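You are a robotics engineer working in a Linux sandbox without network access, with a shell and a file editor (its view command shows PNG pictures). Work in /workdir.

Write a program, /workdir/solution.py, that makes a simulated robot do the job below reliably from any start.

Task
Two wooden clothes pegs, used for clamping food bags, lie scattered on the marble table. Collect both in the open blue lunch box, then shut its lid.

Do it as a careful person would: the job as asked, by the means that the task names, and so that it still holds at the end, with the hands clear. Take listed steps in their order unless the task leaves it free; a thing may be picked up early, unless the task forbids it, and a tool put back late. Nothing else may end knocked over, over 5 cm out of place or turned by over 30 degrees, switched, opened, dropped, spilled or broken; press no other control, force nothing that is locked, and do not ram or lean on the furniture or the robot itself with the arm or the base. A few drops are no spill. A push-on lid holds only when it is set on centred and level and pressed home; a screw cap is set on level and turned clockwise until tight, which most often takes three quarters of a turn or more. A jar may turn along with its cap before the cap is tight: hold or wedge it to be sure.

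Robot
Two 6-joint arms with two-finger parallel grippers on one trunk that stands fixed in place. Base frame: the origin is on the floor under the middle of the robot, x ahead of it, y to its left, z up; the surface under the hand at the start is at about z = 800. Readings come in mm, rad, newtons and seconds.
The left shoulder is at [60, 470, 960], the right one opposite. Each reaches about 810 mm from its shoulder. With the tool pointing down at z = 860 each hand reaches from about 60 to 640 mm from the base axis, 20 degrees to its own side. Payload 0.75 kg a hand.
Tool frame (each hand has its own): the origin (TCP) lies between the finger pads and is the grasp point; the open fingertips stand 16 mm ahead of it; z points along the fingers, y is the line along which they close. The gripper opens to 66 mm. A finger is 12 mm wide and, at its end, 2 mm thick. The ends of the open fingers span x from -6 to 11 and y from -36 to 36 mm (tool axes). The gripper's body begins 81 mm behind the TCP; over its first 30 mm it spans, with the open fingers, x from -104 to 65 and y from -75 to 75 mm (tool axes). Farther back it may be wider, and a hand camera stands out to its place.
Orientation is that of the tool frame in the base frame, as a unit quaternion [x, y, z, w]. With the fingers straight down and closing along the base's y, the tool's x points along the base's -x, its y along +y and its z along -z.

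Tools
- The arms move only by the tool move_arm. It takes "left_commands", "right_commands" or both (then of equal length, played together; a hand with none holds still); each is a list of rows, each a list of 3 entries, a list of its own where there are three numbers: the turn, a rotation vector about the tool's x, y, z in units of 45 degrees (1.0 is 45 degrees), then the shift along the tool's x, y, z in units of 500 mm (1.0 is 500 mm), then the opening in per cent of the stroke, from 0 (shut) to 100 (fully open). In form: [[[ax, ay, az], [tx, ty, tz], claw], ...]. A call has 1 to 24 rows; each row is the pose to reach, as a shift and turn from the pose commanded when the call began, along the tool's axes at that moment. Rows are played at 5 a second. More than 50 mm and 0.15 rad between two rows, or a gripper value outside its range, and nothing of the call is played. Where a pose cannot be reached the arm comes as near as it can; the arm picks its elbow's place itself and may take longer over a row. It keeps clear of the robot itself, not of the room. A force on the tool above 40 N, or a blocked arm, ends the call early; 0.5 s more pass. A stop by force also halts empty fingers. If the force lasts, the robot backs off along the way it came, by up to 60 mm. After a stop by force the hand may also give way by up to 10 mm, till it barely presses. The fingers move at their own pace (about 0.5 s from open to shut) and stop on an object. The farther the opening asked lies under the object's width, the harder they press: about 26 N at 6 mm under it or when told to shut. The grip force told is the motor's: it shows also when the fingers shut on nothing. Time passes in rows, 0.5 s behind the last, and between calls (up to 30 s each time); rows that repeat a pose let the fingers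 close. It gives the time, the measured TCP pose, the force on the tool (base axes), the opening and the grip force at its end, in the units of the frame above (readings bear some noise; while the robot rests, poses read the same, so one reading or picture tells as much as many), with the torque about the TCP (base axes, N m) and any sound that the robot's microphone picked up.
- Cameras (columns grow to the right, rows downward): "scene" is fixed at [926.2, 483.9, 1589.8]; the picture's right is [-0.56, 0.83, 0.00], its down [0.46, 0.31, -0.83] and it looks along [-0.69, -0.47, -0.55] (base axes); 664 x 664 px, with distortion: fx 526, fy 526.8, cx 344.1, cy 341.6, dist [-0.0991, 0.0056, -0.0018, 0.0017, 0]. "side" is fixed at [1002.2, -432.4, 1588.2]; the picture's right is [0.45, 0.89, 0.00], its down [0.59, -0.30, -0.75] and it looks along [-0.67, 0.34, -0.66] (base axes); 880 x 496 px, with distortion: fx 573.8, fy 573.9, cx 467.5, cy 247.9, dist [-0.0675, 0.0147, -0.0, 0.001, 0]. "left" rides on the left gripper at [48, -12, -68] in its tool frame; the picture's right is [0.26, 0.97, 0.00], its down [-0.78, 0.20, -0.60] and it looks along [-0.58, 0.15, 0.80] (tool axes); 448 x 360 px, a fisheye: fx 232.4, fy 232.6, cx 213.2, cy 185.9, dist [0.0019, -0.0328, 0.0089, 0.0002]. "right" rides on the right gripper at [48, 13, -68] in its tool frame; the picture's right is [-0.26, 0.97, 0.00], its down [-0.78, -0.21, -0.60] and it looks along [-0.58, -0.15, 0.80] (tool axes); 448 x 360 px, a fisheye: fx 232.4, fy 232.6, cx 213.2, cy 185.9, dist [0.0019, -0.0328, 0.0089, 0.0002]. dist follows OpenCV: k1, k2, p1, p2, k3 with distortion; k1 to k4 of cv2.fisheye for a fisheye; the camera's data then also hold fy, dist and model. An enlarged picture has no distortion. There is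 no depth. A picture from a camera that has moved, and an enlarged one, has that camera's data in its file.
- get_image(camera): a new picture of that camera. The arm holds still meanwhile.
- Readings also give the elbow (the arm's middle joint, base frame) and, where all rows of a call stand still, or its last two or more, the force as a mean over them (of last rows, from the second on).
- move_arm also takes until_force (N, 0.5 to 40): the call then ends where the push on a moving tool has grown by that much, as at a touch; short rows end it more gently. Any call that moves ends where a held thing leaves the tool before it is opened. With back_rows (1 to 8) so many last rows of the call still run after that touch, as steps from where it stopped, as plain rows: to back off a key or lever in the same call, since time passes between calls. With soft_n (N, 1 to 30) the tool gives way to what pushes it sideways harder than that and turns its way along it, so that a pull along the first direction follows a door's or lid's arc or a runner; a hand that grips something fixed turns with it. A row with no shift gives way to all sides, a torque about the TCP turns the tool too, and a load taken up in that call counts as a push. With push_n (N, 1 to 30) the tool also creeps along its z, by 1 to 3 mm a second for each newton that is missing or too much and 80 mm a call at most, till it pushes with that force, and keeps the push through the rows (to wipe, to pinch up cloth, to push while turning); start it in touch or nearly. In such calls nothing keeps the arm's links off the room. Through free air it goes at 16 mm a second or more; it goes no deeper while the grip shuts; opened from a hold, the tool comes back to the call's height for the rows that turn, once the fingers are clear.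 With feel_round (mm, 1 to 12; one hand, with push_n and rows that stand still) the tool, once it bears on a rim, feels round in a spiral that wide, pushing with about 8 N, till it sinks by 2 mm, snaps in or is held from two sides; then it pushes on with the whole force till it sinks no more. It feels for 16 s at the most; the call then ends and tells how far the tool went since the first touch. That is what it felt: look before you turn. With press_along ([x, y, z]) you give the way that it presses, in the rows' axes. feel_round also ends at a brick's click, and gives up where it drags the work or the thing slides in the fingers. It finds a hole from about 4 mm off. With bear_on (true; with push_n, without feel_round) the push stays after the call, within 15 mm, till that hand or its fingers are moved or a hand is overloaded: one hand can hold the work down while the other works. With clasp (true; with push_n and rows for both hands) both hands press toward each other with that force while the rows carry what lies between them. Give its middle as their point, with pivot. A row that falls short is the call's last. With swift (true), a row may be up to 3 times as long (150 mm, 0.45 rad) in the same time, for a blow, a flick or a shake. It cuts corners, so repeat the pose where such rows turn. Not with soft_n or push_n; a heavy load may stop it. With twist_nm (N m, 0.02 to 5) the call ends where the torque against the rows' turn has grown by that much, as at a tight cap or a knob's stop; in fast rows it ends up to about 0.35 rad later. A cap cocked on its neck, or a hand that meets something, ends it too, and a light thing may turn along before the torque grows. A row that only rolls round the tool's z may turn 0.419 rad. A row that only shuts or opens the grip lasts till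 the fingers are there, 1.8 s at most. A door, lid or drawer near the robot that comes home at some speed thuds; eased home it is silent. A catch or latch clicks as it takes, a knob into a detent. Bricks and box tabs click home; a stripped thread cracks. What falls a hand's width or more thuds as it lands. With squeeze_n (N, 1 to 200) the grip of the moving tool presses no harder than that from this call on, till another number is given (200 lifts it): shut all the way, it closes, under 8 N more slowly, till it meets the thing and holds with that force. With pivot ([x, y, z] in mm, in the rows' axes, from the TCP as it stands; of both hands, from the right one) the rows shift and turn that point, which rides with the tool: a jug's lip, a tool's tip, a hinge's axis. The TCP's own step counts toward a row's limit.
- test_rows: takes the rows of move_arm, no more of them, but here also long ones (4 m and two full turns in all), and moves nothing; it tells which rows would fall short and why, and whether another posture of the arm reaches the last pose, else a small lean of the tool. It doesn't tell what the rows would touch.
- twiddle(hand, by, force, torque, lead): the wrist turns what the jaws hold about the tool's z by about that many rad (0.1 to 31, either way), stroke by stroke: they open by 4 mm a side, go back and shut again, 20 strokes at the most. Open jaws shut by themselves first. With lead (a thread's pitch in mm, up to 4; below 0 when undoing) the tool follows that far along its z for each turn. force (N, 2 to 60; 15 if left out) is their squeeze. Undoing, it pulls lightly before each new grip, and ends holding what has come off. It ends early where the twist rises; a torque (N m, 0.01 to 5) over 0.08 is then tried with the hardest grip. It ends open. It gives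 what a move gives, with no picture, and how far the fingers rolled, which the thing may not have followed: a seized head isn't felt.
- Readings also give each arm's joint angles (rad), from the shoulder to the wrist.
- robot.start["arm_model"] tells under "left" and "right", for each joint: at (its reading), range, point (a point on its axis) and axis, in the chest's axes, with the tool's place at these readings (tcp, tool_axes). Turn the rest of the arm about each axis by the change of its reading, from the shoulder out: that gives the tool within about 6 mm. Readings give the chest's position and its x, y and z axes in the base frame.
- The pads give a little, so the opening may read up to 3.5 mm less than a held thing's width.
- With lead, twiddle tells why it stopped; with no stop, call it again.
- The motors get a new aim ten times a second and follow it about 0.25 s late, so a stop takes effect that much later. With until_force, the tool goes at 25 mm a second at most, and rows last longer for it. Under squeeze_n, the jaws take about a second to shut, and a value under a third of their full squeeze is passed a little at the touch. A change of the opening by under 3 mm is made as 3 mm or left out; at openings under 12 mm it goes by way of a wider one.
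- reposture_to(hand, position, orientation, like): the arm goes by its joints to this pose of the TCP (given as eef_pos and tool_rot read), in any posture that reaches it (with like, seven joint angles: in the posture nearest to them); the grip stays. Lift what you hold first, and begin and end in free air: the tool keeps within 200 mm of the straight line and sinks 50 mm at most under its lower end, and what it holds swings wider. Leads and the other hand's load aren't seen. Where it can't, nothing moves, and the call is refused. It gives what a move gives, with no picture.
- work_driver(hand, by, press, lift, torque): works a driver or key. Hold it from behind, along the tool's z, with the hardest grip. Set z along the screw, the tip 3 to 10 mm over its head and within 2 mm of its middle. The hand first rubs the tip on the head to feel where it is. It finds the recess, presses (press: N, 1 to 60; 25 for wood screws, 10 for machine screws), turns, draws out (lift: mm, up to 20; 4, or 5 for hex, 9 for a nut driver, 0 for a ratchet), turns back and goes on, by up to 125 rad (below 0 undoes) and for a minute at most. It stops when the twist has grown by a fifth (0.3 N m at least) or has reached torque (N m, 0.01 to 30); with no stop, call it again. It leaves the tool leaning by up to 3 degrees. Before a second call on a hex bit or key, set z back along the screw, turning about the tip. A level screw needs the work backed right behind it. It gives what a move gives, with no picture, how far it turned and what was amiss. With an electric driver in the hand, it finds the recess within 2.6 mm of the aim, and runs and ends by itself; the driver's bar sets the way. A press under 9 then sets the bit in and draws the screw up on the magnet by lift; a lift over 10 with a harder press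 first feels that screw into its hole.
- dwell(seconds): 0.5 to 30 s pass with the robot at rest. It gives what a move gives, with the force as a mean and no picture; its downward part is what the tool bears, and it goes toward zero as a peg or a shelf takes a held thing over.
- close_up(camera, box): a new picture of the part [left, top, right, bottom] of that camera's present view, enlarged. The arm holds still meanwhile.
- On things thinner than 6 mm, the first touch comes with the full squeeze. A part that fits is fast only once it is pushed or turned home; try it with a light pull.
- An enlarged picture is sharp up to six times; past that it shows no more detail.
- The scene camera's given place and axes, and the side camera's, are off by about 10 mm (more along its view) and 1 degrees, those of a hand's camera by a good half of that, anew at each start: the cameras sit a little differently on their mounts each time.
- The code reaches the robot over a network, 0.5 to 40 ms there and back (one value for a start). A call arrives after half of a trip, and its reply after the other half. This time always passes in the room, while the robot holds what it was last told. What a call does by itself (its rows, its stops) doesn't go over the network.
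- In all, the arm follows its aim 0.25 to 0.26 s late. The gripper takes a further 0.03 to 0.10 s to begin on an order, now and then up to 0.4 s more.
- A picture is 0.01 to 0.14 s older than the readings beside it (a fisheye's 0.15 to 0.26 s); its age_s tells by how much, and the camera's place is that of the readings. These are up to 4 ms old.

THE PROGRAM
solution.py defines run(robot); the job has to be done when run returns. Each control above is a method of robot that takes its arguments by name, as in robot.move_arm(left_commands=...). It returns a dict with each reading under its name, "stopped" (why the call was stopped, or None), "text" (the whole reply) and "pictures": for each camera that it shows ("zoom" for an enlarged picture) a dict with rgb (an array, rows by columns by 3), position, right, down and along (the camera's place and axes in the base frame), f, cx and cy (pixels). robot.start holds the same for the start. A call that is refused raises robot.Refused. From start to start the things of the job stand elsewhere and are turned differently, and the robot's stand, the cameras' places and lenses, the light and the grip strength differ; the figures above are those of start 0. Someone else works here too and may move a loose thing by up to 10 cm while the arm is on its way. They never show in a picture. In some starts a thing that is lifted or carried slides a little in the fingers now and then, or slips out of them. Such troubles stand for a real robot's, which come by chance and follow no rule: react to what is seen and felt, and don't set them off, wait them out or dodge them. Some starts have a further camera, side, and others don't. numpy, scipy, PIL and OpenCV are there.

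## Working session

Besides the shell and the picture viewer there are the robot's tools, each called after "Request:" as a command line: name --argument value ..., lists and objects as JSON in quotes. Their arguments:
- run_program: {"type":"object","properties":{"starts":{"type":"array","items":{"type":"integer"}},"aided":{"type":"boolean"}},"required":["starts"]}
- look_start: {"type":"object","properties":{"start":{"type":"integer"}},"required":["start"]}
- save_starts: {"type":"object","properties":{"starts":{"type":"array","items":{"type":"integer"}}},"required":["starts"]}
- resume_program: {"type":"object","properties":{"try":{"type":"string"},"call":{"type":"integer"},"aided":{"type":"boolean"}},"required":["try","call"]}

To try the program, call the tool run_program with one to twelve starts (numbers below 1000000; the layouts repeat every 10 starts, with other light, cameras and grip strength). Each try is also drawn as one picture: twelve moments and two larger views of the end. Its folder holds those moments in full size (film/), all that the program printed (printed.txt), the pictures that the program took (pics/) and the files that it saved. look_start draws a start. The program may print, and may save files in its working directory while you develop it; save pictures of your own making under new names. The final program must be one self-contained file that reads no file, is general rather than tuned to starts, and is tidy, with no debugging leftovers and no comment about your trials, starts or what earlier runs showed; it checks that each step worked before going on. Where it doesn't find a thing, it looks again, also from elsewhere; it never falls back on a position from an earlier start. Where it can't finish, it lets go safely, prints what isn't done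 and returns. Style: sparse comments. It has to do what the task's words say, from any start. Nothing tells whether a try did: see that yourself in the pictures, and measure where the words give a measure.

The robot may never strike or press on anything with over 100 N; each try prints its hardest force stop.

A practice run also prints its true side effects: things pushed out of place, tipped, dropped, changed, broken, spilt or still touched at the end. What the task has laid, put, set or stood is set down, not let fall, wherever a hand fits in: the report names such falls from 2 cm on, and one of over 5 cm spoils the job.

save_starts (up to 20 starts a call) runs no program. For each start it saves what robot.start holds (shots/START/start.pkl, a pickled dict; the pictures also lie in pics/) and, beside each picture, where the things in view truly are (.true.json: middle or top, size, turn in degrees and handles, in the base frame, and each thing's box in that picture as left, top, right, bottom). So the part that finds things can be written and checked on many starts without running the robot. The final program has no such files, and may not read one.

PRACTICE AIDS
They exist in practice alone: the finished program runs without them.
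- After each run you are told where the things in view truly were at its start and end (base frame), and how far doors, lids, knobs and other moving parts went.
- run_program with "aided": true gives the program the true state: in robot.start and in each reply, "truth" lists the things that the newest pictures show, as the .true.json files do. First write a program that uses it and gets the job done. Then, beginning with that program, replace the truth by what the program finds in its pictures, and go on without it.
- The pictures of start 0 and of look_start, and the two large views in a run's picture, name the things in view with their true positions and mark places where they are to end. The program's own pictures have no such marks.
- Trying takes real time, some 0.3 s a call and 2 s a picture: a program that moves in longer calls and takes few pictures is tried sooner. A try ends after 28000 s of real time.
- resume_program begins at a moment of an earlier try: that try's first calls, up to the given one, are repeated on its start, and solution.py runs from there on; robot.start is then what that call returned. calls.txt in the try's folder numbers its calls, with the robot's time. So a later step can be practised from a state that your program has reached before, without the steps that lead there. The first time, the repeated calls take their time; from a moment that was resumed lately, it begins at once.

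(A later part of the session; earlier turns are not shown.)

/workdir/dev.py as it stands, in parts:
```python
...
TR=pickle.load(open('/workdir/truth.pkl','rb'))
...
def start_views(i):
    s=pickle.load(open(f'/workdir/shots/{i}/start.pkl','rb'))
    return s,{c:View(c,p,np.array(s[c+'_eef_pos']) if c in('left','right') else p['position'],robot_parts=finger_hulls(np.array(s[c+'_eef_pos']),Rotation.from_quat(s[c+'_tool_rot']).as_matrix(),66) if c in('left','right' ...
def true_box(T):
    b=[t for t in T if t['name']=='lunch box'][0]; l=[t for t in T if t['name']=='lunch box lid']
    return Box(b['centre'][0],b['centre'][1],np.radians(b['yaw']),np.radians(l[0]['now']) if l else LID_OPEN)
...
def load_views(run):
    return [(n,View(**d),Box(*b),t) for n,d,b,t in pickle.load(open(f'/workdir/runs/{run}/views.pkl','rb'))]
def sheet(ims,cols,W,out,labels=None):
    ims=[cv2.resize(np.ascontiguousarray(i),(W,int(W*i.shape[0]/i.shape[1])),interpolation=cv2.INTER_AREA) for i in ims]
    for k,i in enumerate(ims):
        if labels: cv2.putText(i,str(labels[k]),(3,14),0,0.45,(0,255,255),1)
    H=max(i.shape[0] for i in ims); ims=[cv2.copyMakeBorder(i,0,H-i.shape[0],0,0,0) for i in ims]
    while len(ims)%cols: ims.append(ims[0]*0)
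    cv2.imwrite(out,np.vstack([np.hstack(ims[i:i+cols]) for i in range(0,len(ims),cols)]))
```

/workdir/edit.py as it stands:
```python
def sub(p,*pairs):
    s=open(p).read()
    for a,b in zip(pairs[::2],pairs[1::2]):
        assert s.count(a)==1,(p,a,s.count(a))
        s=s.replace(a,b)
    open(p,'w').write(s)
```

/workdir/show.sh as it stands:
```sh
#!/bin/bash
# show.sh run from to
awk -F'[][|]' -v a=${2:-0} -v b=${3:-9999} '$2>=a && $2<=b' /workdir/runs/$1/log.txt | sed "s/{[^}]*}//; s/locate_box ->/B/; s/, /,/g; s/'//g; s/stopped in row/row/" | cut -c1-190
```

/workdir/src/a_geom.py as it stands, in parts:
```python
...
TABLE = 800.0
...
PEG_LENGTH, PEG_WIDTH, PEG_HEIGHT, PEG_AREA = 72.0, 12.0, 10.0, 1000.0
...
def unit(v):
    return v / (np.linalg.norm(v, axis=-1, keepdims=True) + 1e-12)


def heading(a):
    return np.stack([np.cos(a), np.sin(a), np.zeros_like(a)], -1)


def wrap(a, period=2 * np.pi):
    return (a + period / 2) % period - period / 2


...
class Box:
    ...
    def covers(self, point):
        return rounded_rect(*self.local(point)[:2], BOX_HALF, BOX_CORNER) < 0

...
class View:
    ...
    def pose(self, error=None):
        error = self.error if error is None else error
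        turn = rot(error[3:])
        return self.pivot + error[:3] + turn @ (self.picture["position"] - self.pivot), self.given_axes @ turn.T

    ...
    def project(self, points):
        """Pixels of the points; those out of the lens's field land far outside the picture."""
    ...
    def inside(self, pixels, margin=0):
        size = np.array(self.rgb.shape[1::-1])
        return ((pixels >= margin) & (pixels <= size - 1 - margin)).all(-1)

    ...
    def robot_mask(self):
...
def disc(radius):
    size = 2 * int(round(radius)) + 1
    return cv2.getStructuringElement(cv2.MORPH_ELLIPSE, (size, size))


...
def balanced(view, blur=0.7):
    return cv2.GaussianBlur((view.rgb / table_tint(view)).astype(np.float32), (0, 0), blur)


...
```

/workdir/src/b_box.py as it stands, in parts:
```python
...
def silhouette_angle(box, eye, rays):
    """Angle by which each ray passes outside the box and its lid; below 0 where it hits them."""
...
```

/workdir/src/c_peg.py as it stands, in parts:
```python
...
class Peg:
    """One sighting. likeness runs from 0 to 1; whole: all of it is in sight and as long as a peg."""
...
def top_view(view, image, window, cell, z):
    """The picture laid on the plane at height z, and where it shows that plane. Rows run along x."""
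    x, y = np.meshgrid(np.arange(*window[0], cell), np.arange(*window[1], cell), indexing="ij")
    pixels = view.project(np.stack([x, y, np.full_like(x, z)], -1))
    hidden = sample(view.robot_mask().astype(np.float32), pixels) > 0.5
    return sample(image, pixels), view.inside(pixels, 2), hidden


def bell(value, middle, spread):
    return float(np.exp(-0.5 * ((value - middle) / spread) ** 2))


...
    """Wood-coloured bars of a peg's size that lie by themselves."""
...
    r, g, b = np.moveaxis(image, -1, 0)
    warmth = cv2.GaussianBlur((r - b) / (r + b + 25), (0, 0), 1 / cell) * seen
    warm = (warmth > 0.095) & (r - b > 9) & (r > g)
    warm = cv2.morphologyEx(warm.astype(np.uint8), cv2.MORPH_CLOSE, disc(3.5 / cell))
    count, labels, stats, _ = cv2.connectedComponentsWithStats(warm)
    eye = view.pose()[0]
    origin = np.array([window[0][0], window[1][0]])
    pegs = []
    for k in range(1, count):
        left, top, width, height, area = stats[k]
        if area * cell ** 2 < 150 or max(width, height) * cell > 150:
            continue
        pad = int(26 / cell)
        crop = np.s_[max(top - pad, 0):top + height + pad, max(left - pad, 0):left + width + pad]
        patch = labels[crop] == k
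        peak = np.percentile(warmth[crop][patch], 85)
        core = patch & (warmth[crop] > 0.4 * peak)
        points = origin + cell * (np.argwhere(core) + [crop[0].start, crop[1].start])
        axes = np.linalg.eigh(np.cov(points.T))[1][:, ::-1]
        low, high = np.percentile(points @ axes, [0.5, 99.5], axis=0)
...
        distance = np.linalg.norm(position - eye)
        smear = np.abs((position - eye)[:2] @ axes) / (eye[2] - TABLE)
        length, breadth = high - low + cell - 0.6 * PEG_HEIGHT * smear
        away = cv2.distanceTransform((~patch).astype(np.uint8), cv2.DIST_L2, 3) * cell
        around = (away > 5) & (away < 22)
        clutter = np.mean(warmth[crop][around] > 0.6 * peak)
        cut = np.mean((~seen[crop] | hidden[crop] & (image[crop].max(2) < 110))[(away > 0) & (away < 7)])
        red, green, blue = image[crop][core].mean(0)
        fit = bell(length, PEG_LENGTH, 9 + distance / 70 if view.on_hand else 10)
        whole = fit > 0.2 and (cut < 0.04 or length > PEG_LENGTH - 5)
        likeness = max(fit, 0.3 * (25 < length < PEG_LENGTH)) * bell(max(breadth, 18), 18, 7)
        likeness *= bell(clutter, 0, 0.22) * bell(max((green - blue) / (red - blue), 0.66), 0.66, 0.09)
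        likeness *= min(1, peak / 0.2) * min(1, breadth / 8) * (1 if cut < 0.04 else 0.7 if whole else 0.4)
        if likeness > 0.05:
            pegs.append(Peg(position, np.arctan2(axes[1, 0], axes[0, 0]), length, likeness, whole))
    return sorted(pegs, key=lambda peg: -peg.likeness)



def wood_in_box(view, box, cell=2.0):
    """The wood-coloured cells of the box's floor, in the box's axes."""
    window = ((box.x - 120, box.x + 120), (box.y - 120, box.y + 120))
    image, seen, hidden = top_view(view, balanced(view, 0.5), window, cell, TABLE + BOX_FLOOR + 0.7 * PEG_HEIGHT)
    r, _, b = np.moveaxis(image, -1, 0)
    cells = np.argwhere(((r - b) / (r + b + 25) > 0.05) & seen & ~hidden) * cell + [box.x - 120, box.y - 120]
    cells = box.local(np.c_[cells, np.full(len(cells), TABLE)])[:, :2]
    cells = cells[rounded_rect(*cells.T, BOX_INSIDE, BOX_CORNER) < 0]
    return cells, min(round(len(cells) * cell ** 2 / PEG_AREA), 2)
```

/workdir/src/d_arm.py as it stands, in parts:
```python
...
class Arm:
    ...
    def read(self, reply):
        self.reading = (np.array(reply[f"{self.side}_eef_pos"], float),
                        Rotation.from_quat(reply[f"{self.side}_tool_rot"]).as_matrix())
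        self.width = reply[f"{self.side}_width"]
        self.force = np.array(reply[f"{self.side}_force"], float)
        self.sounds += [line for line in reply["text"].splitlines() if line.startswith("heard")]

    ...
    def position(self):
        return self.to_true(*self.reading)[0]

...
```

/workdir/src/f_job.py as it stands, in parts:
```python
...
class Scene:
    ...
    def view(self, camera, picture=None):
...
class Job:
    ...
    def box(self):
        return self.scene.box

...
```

```bash
cd /workdir && export OMP_NUM_THREADS=1 OPENBLAS_NUM_THREADS=1; ./show.sh 011_start35 104 140 | grep -v " B " | cut -c1-150;  ./show.sh 011_start49 128 170 | cut -c1-150; python - <<'EOF'
from dev import *
ims=[];lab=[]
for run,ns in (('011_start34',(59,81,86)),('011_start35',(111,224,18)),('011_start37',(87,88)),('011_start49',(23,))):
  for n,v,b,t in load_views(run):
    if n in ns and v.on_hand or (run,n)==('011_start35',110) and v.on_hand:
        im=v.rgb[:,:,::-1].copy(); ims.append(im); lab.append(run[-2:]+' '+str(n)); print(lab[-1],[(p.position[:2].round().tolist(),int(p.length),round(p.likeness,2),bool(p.whole)) for p in find_pegs(v,((170,700),(-320,420)),1.0)])
sheet(ims,3,400,'v/a.png',lab)
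EOF
```

```text
[106|133] sight -> [465,-32] 169 L71 k0.99 err[5,5,0] -2
[110|137] sight -> [464,-32] 169 L72 k1.00 err[4,5,0] -2
[112|140]    reply [row 3 (left hand): touch]
[113|141]    reply [row 3 (left hand): touch]
[114|142]    reply [row 3 (left hand): touch]
[114|142] touch_down -> ([-2,1,15],F,[6,-7,0])
[115|144] bear_down -> (16,[461,-28,832],F,[-4,6,5])
[117|147] grasp -> (False,left,41.6,False,False,[[470,8,805],[460,-37,805]])
[119|148] choose_grasp -> left [461,-28,821] c10.1 tilt22 roll12
[120|150] travel -> (left,[439,-5,901],off,[14,-3,-9],[-3,-4,-4])
[123|151] sight -> [464,-33] 169 L71 k1.00 err[4,4,0] -2
[127|155] sight -> [464,-31] 170 L72 k1.00 err[4,6,0] -1
[129|158]    reply [row 3 (left hand): touch]
[130|159]    reply [row 4 (left hand): touch]
[131|160]    reply [row 4 (left hand): touch]
[131|160] touch_down -> ([-4,3,6],F,[14,-17,-2])
[132|162] bear_down -> (16,[459,-26,828],F,[-5,8,2])
[134|165] grasp -> (False,left,41.5,False,False,[[470,8,805],[460,-37,805]])
[136|167] choose_grasp -> left [461,-27,821] c10.3 tilt22 roll12
[137|169] travel -> (left,[438,-4,901],off,[14,-3,-2],[-3,-4,-5])
[140|170] sight -> [465,-32] 169 L71 k1.00 err[5,5,0] -2
[128|157] B [468,3,272,106] q0.99  true[465,-11,-88] 105.0 right[6,3,1][-2.0,1.8,1.7]
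[129|160] travel -> (right,[299,-544,1110],off,[-6,-4,-14],[3,-2,0])
[130|165] travel -> (left,[573,169,1000],off,[-5,3,-6],[0,1,0])
[133|166] B [467,2,273,105] q0.97  true[465,-11,-88] 105.0 left[6,7,-5][0.3,-0.6,0.4]
[134|171] travel -> (left,[299,544,1110],off,[4,1,-7],[-1,1,-1])
[135|172] travel -> (right,[383,-516,1028],off,[-10,0,-8],[3,-2,-1])
[138|173] B [468,2,272,106] q0.98  true[465,-11,-88] 105.0 right[5,4,2][-0.1,1.9,2.7]
[139|176] travel -> (right,[387,-274,1028],off,[-5,-3,3],[3,-2,-1])
[142|177] B [468,3,272,106] q0.99  true[465,-11,-88] 105.0 right[5,4,2][-0.1,1.9,2.7]
[143|180] travel -> (right,[299,-544,1110],off,[-6,-4,-13],[3,-2,-1])
[145|185] travel -> (left,[370,63,1018],off,[-4,4,-1],[0,1,0])
[148|186] B [469,3,272,106] q0.99  true[465,-11,-88] 105.0 left[3,6,-4][-0.7,0.0,-0.5]
[149|188] travel -> (left,[387,274,1028],off,[0,-4,-10],[0,2,-1])
[152|189] B [469,1,272,105] q0.99  true[465,-11,-88] 105.0 left[3,7,-3][0.2,-0.7,0.1]
[153|192] travel -> (left,[383,516,1028],off,[1,-1,-11],[-1,2,0])
[156|193] B [468,3,272,106] q0.99  true[465,-11,-88] 105.0 left[3,7,-3][0.2,-0.7,0.1]
[156|193] find_peg -> None
[157|197] travel -> (left,[408,119,1072],off,[-3,4,-2],[0,1,0])
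[160|198] B [468,2,272,106] q0.98  true[465,-11,-88] 105.0 left[3,7,-3][-0.7,-0.3,-0.2]
[160|198] count_in_box -> (1,1248)
[161|202] travel -> (left,[299,544,1110],off,[4,1,-7],[-1,1,-1])
34 59 [([361.0, -9.0], 75, 0.95, True)]
34 81 [([271.0, 265.0], 74, 0.98, True)]
34 86 []
35 18 [([531.0, 212.0], 62, 0.28, False), ([311.0, 300.0], 89, np.float32(0.23), True)]
35 110 [([464.0, -32.0], 71, 1.0, True), ([475.0, 13.0], 71, 0.7, True)]
35 224 [([486.0, 5.0], 50, np.float64(0.12), False)]
37 87 [([408.0, 11.0], 72, 0.33, True)]
49 23 [([504.0, -140.0], 62, 0.29, False), ([400.0, -50.0], 81, np.float32(0.25), True), ([609.0, -232.0], 33, np.float64(0.18), False), ([690.0, 43.0], 59, np.float32(0.14), False)]
```

View /workdir/v/a.png

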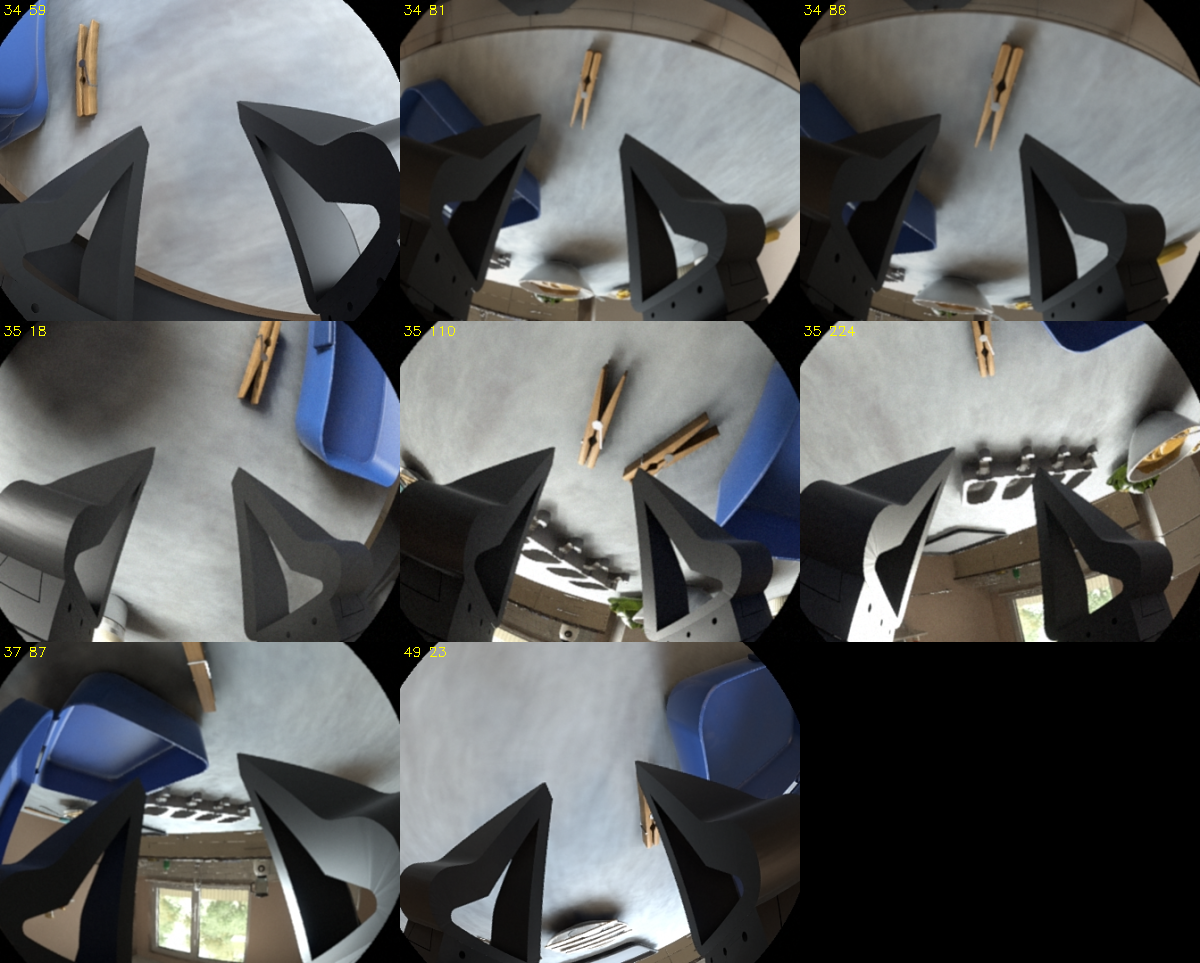

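```bash
cd /workdir && export OMP_NUM_THREADS=1 OPENBLAS_NUM_THREADS=1; python - <<'EOF'
from dev import *
ims=[];lab=[]
def show(v,w,cell,tag):
    im,seen,hid=top_view(v,balanced(v,0.5),w,cell,807); r,g,b=np.moveaxis(im,-1,0); warmth=(r-b)/(r+b+25)
    ims.append(np.clip(im[...,::-1],0,255).astype(np.uint8)); lab.append(tag)
    ims.append(cv2.applyColorMap(np.clip(warmth*600,0,255).astype(np.uint8),cv2.COLORMAP_JET)); lab.append('')
    print(tag,[(p.position[:2].round().tolist(),int(p.length),round(float(p.likeness),2),bool(p.whole)) for p in find_pegs(v,w,cell)])
for n,v,b,t in load_views('011_start34'):
    if n in(86,) and v.on_hand: show(v,((150,390),(145,385)),1.0,n)
for n,v,b,t in load_views('011_start49'):
    if n>118 and n in (123,124,125,126,127,132,147,151,160) and (v.on_hand or n==160): show(v,((260,500),(33,273)),1.0,f'{n} {v.camera}')
sheet(ims,4,240,'v/a.png',lab)
EOF
```

```text
86 []
127 right []
132 left []
147 left []
151 left []
160 scene []
```

View /workdir/v/a.png

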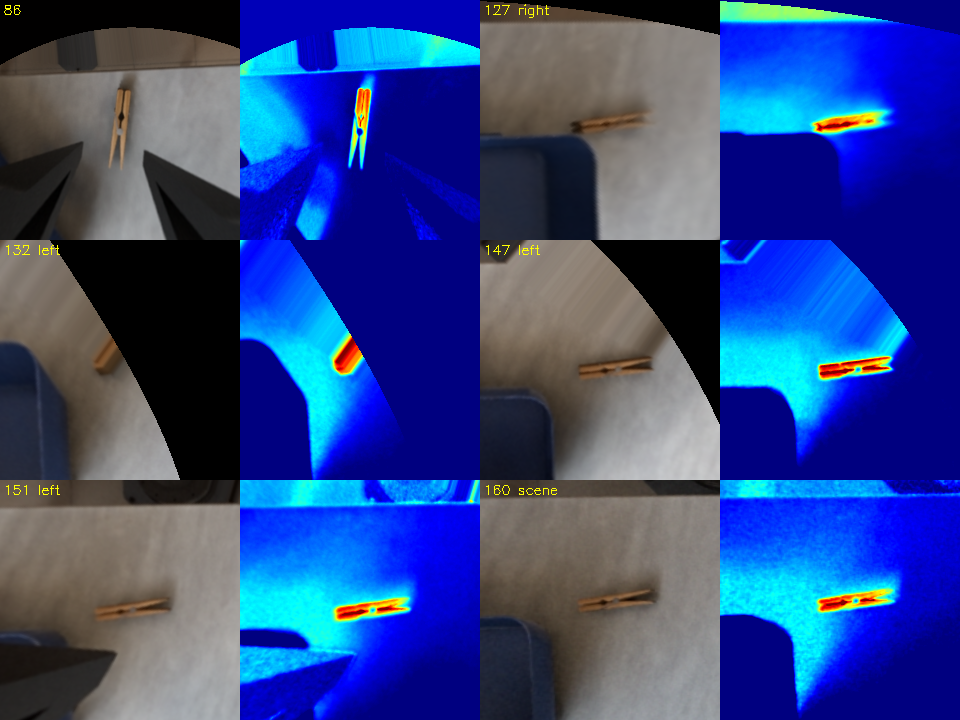

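```bash
cd /workdir && export OMP_NUM_THREADS=1 OPENBLAS_NUM_THREADS=1; cat > t_peg2.py <<'EOF'
from dev import *
true=[];false=[];t0=time.time();nv=0
def check(tag,v,pegs_true,box,close=False):
    global nv; nv+=1
    found=find_pegs(v) if not close else find_pegs(v,tuple((c-190,c+190) for c in v.pivot[:2]),1.0)
    eye=v.pose()[0]; m=v.robot_mask()
    for c,yaw in pegs_true:
        if c[2]>807 or box.covers(c): continue
        pts=c+np.outer(np.linspace(-45,45,7),heading(yaw)); px=v.project(pts)
        if not v.inside(px,12).all() or m[px[:,1].astype(int),px[:,0].astype(int)].any(): continue
        if (silhouette_angle(box,eye,unit(pts-eye))<0.012).any(): continue
        if v.on_hand and (np.linalg.norm(c-v.pivot)>(150 if close else 330)): continue
        near=[p for p in found if np.linalg.norm(p.position-c)<70]
        true.append((max([p.likeness for p in near],default=0),tag,near and int(near[0].length),c[:2].tolist()))
    for p in found:
        k=p.likeness*(bell(max(np.linalg.norm(p.position-v.pivot),330),330,130) if v.on_hand else 1)
        if all(np.linalg.norm(p.position-c)>(70 if c[2]<812 else 150) for c,_ in pegs_true) and k>0.3: false.append((k,tag,p.position[:2].round().tolist(),int(p.length)))
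part=int(sys.argv[1])
if part==0:
  for i in range(60):
    s,V=start_views(i); P=[(np.array(t['centre']),np.radians(t['yaw'])) for t in TR[i%10] if t['name']=='clothes peg']
    for c,v in V.items(): check(f'{i}{c}',v,P,true_box(TR[i]))
else:
  for r in sorted(glob.glob('runs/0[01]*/views.pkl')):
    run=r.split('/')[1]
    if run[:3] not in sys.argv[2:]: continue
    for k,(n,v,b,T) in enumerate(load_views(run)):
        P=[(np.array(t['centre']),np.radians(t['yaw'])) for t in (T or []) if t['name']=='clothes peg']
        if len(P)<2 or n==0 or not v.on_hand and k%4: continue
        check(f'{run[-2:]}/{n}{v.camera}',v,P,b,v.on_hand and v.pivot[2]<930)
true.sort(key=lambda x:x[0]); false.sort(key=lambda x:-x[0])
print(len(true),'true; pct',np.percentile([t[0] for t in true],[1,5,10,25,50]).round(2),'s/view',round((time.time()-t0)/nv,2))
print([(round(float(t[0]),2),)+t[1:] for t in true[:10]]); print(len(false),'false',[(round(float(t[0]),2),)+t[1:] for t in false[:10]])
EOF
(python t_peg2.py 0 > /tmp/a0 &  python t_peg2.py 1 009 011 > /tmp/a1; wait); cat /tmp/a0 /tmp/a1
python - <<'EOF'
from edit import sub
s=open('src/c_peg.py').read()
a=s.index('def find_pegs'); b=s.index('def wood_in_box')
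s=s[:a]+'''def find_pegs(view, window=((170.0, 800.0), (-760.0, 760.0)), cell=1.5):
    """Wood-coloured bars of a peg's size that lie by themselves, the likeliest first."""
    image, seen, hidden = top_view(view, balanced(view, 0.5), window, cell, TABLE + 0.7 * PEG_HEIGHT)
    r, g, b = np.moveaxis(image, -1, 0)
    warmth = np.maximum(cv2.GaussianBlur((r - b) / (r + b + 25), (0, 0), 1 / cell), 0) * seen
    # shadows on the marble are warm too, but broad
    excess = cv2.morphologyEx(warmth, cv2.MORPH_TOPHAT, disc(19 / cell))
    unseen = ~seen | (hidden | (b > 1.4 * r)) & (r < 110)
    pegs = []
    for level in (0.09, 0.15):
        warm = ((excess > level) & (r - b > 9) & (r > g)).astype(np.uint8)
        count, labels, stats, _ = cv2.connectedComponentsWithStats(cv2.morphologyEx(warm, cv2.MORPH_CLOSE, disc(3.5 / cell)))
        for k, (left, top, width, height, area) in enumerate(stats):
            if k and area * cell ** 2 > 150 and max(width, height) * cell < 150:
                pad = int(26 / cell)
                crop = np.s_[max(top - pad, 0):top + height + pad, max(left - pad, 0):left + width + pad]
                corner = np.array([window[0][0], window[1][0]]) + cell * np.array([crop[0].start, crop[1].start])
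                layers = (labels[crop] == k, image[crop], warmth[crop], excess[crop], unseen[crop])
                pegs.append((level, judge_patch(view, corner, cell, *layers)))
    kept = []
    for level, peg in sorted(pegs, key=lambda found: -found[1].likeness):
        if level > 0.1:
            peg.likeness *= 0.95
        if peg.likeness > 0.05 and all(np.linalg.norm(peg.position - other.position) > 18 for other in kept):
            kept.append(peg)
    return kept


def judge_patch(view, corner, cell, patch, image, warmth, excess, unseen):
    peak = np.percentile(excess[patch], 85)
    core = patch & (excess > 0.35 * peak)
    points = corner + cell * np.argwhere(core)
    axes = np.linalg.eigh(np.cov(points.T))[1][:, ::-1]
    low, high = np.percentile(points @ axes, [0.5, 99.5], axis=0)
    position = np.r_[axes @ (low + high) / 2, TABLE + PEG_HEIGHT / 2]
    sight_line = position - view.pose()[0]
    length, breadth = high - low + cell - 0.6 * PEG_HEIGHT * np.abs(sight_line[:2] @ axes / sight_line[2])
    away = cv2.distanceTransform((~patch).astype(np.uint8), cv2.DIST_L2, 3) * cell
    clutter = np.mean(warmth[(away > 5) & (away < 22)] > 0.6 * np.percentile(warmth[patch], 85))
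    cut = np.mean(unseen[(away > 0) & (away < 7)]) > 0.04
    red, green, blue = image[core].mean(0)
    fit = bell(length, PEG_LENGTH, 9 + np.linalg.norm(sight_line) / 70 if view.on_hand else 10)
    whole = fit > 0.2 and (not cut or length > PEG_LENGTH - 5)
    likeness = max(fit, 0.3 * (25 < length < PEG_LENGTH)) * bell(max(breadth, 18), 18, 7) * bell(clutter, 0, 0.22)
    likeness *= bell(max((green - blue) / (red - blue), 0.66), 0.66, 0.09) * min(1, peak / 0.17) * min(1, breadth / 8)
    likeness *= 1 if not cut else 0.85 if whole else 0.5
    return Peg(position, np.arctan2(axes[1, 0], axes[0, 0]), length, likeness, whole)


'''+s[b:]
open('src/c_peg.py','w').write(s)
EOF
echo; (python t_peg2.py 0 > /tmp/a0 &  python t_peg2.py 1 009 011 > /tmp/a1; wait); cat /tmp/a0 /tmp/a1
```

```text
239 true; pct [0.   0.72 0.84 0.94 0.98] s/view 0.09
[(0.0, '19right', [], [419.0, -174.0]), (0.0, '34scene', [], [279.0, 256.0]), (0.0, '44scene', [], [279.0, 256.0]), (0.0, '49scene', [], [380.0, 153.0]), (0.0, '49left', [], [380.0, 153.0]), (0.0, '49side', [], [380.0, 153.0]), (0.0, '54side', [], [279.0, 256.0]), (0.28, '29right', 25, [419.0, -174.0]), (0.65, '32side', 62, [484.0, -251.0]), (0.68, '21scene', 63, [456.0, 343.0])]
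16 false [(0.69, '39scene', [548.0, -507.0], 72), (0.66, '13side', [555.0, -532.0], 75), (0.64, '51side', [610.0, -648.0], 75), (0.64, '58side', [584.0, 667.0], 75), (0.61, '49side', [645.0, 245.0], 70), (0.56, '59side', [287.0, 564.0], 67), (0.55, '47scene', [264.0, -57.0], 63), (0.54, '16side', [527.0, -563.0], 78), (0.41, '28side', [626.0, 355.0], 66), (0.41, '31left', [416.0, -113.0], 68)]
215 true; pct [0.   0.   0.7  0.93 0.98] s/view 0.07
[(0.0, '19/69left', [], [380.0, 153.0]), (0.0, '34/6scene', [], [279.0, 256.0]), (0.0, '34/86left', [], [279.0, 256.0]), (0.0, '34/90left', [], [279.0, 256.0]), (0.0, '34/99left', [], [279.0, 256.0]), (0.0, '34/107left', [], [279.0, 256.0]), (0.0, '34/112left', [], [279.0, 256.0]), (0.0, '49/6scene', [], [380.0, 153.0]), (0.0, '49/14scene', [], [380.0, 153.0]), (0.0, '49/25scene', [], [380.0, 153.0])]
9 false [(0.69, '13/42side', [561.0, -520.0], 72), (0.66, '13/91side', [560.0, -520.0], 71), (0.57, '34/136right', [205.0, -73.0], 72), (0.47, '13/9side', [556.0, -520.0], 63), (0.46, '11/157left', [332.0, 233.0], 81), (0.45, '19/51side', [470.0, -687.0], 71), (0.43, '17/69right', [262.0, -424.0], 78), (0.37, '49/118scene', [440.0, -665.0], 82), (0.33, '13/70right', [218.0, 68.0], 66)]

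239 true; pct [0.77 0.86 0.92 0.95 0.99] s/view 0.1
[(0.3, '29right', 27, [419.0, -174.0]), (0.36, '19right', 50, [419.0, -174.0]), (0.76, '33side', 64, [472.0, -180.0]), (0.77, '32side', 64, [484.0, -251.0]), (0.79, '21scene', 65, [456.0, 343.0]), (0.81, '25right', 62, [460.0, -39.0]), (0.81, '50side', 65, [404.0, -16.0]), (0.82, '59right', 62, [419.0, -174.0]), (0.82, '5scene', 65, [460.0, -39.0]), (0.84, '0side', 66, [404.0, -16.0])]
84 false [(0.91, '2left', [289.0, -152.0], 71), (0.85, '29right', [263.0, -253.0], 66), (0.83, '2left', [290.0, 309.0], 67), (0.83, '59right', [263.0, -266.0], 64), (0.82, '56scene', [577.0, -341.0], 69), (0.82, '15right', [257.0, 220.0], 73), (0.82, '42left', [290.0, 315.0], 67), (0.81, '22left', [293.0, -153.0], 68), (0.81, '58side', [584.0, 667.0], 75), (0.8, '39scene', [548.0, -507.0], 72)]
215 true; pct [0.82 0.86 0.9  0.95 0.99] s/view 0.09
[(0.66, '37/100right', 81, [392.0, 6.0]), (0.81, '14/27right', 65, [456.0, -158.0]), (0.82, '37/95right', 78, [392.0, 6.0]), (0.82, '35/82left', 73, [442.0, -67.0]), (0.82, '11/60side', 65, [456.0, 343.0]), (0.83, '34/103left', 66, [279.0, 256.0]), (0.84, '34/90left', 66, [279.0, 256.0]), (0.84, '34/107left', 66, [279.0, 256.0]), (0.85, '49/27right', 72, [487.0, -146.0]), (0.86, '34/94left', 66, [279.0, 256.0])]
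41 false [(0.8, '34/136right', [205.0, -73.0], 72), (0.8, '49/118scene', [440.0, -671.0], 73), (0.78, '17/101right', [260.0, -304.0], 77), (0.7, '49/127right', [269.0, 4.0], 68), (0.67, '49/62scene', [400.0, -671.0], 77), (0.65, '11/157left', [332.0, 233.0], 80), (0.64, '19/51side', [471.0, -687.0], 71), (0.64, '19/51side', [682.0, -279.0], 64), (0.64, '19/92side', [682.0, -279.0], 65), (0.63, '19/8side', [682.0, -279.0], 65)]
```

```bash
cd /workdir && export OMP_NUM_THREADS=1 OPENBLAS_NUM_THREADS=1; cat > t_feat.py <<'EOF'
import dev
from dev import *
rows=[]; cur={}
jp=dev.judge_patch
def jp2(view,corner,cell,patch,image,warmth,excess,unseen):
    p=jp(view,corner,cell,patch,image,warmth,excess,unseen)
    p.layers=(cell,patch,image,warmth,excess,unseen); return p
dev.judge_patch=jp2
def check(tag,v,P,box,close=False):
    found=dev.find_pegs(v) if not close else dev.find_pegs(v,tuple((c-190,c+190) for c in v.pivot[:2]),1.0)
    for p in found:
        k=p.likeness*(bell(max(np.linalg.norm(p.position-v.pivot),330),330,130) if v.on_hand else 1)
        d=min(np.linalg.norm(p.position-c)-(0 if c[2]<812 else 100) for c,_ in P); yawok=any(abs(wrap(p.yaw-y,np.pi))<0.25 and np.linalg.norm(p.position-c)<60 and c[2]<807 for c,y in P)
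        if k>0.35 and (d>70 or yawok) and not box.covers(p.position): rows.append((tag,bool(yawok),k,p.layers,v.on_hand,p.position))
for i in range(60):
    s,V=start_views(i); P=[(np.array(t['centre']),np.radians(t['yaw'])) for t in TR[i%10] if t['name']=='clothes peg']
    for c,v in V.items(): check(f'{i}{c}',v,P,true_box(TR[i]))
for r in sorted(glob.glob('runs/0[01]*/views.pkl')):
    run=r.split('/')[1]
    for k,(n,v,b,T) in enumerate(load_views(run)):
        P=[(np.array(t['centre']),np.radians(t['yaw'])) for t in (T or []) if t['name']=='clothes peg']
        if len(P)<2 or n==0 or not v.on_hand and k%5: continue
        check(f'{run[-2:]}/{n}{v.camera}',v,P,b,v.on_hand and v.pivot[2]<930)
pickle.dump(rows,open('/tmp/feat.pkl','wb'))
F=sorted([r for r in rows if not r[1]],key=lambda r:-r[2])[:40]
def sq(im):
    n=max(im.shape[:2]); return cv2.copyMakeBorder(np.clip(im[...,::-1],0,255).astype(np.uint8),0,n-im.shape[0],0,n-im.shape[1],0)
sheet([sq(r[3][2]) for r in F],10,120,'v/a.png',[f'{r[2]:.2f} {r[0][:8]}' for r in F]); print(len(rows),sum(r[1] for r in rows))
EOF
python t_feat.py
```

```text
bash:  3310 Killed                     python t_feat.py
```

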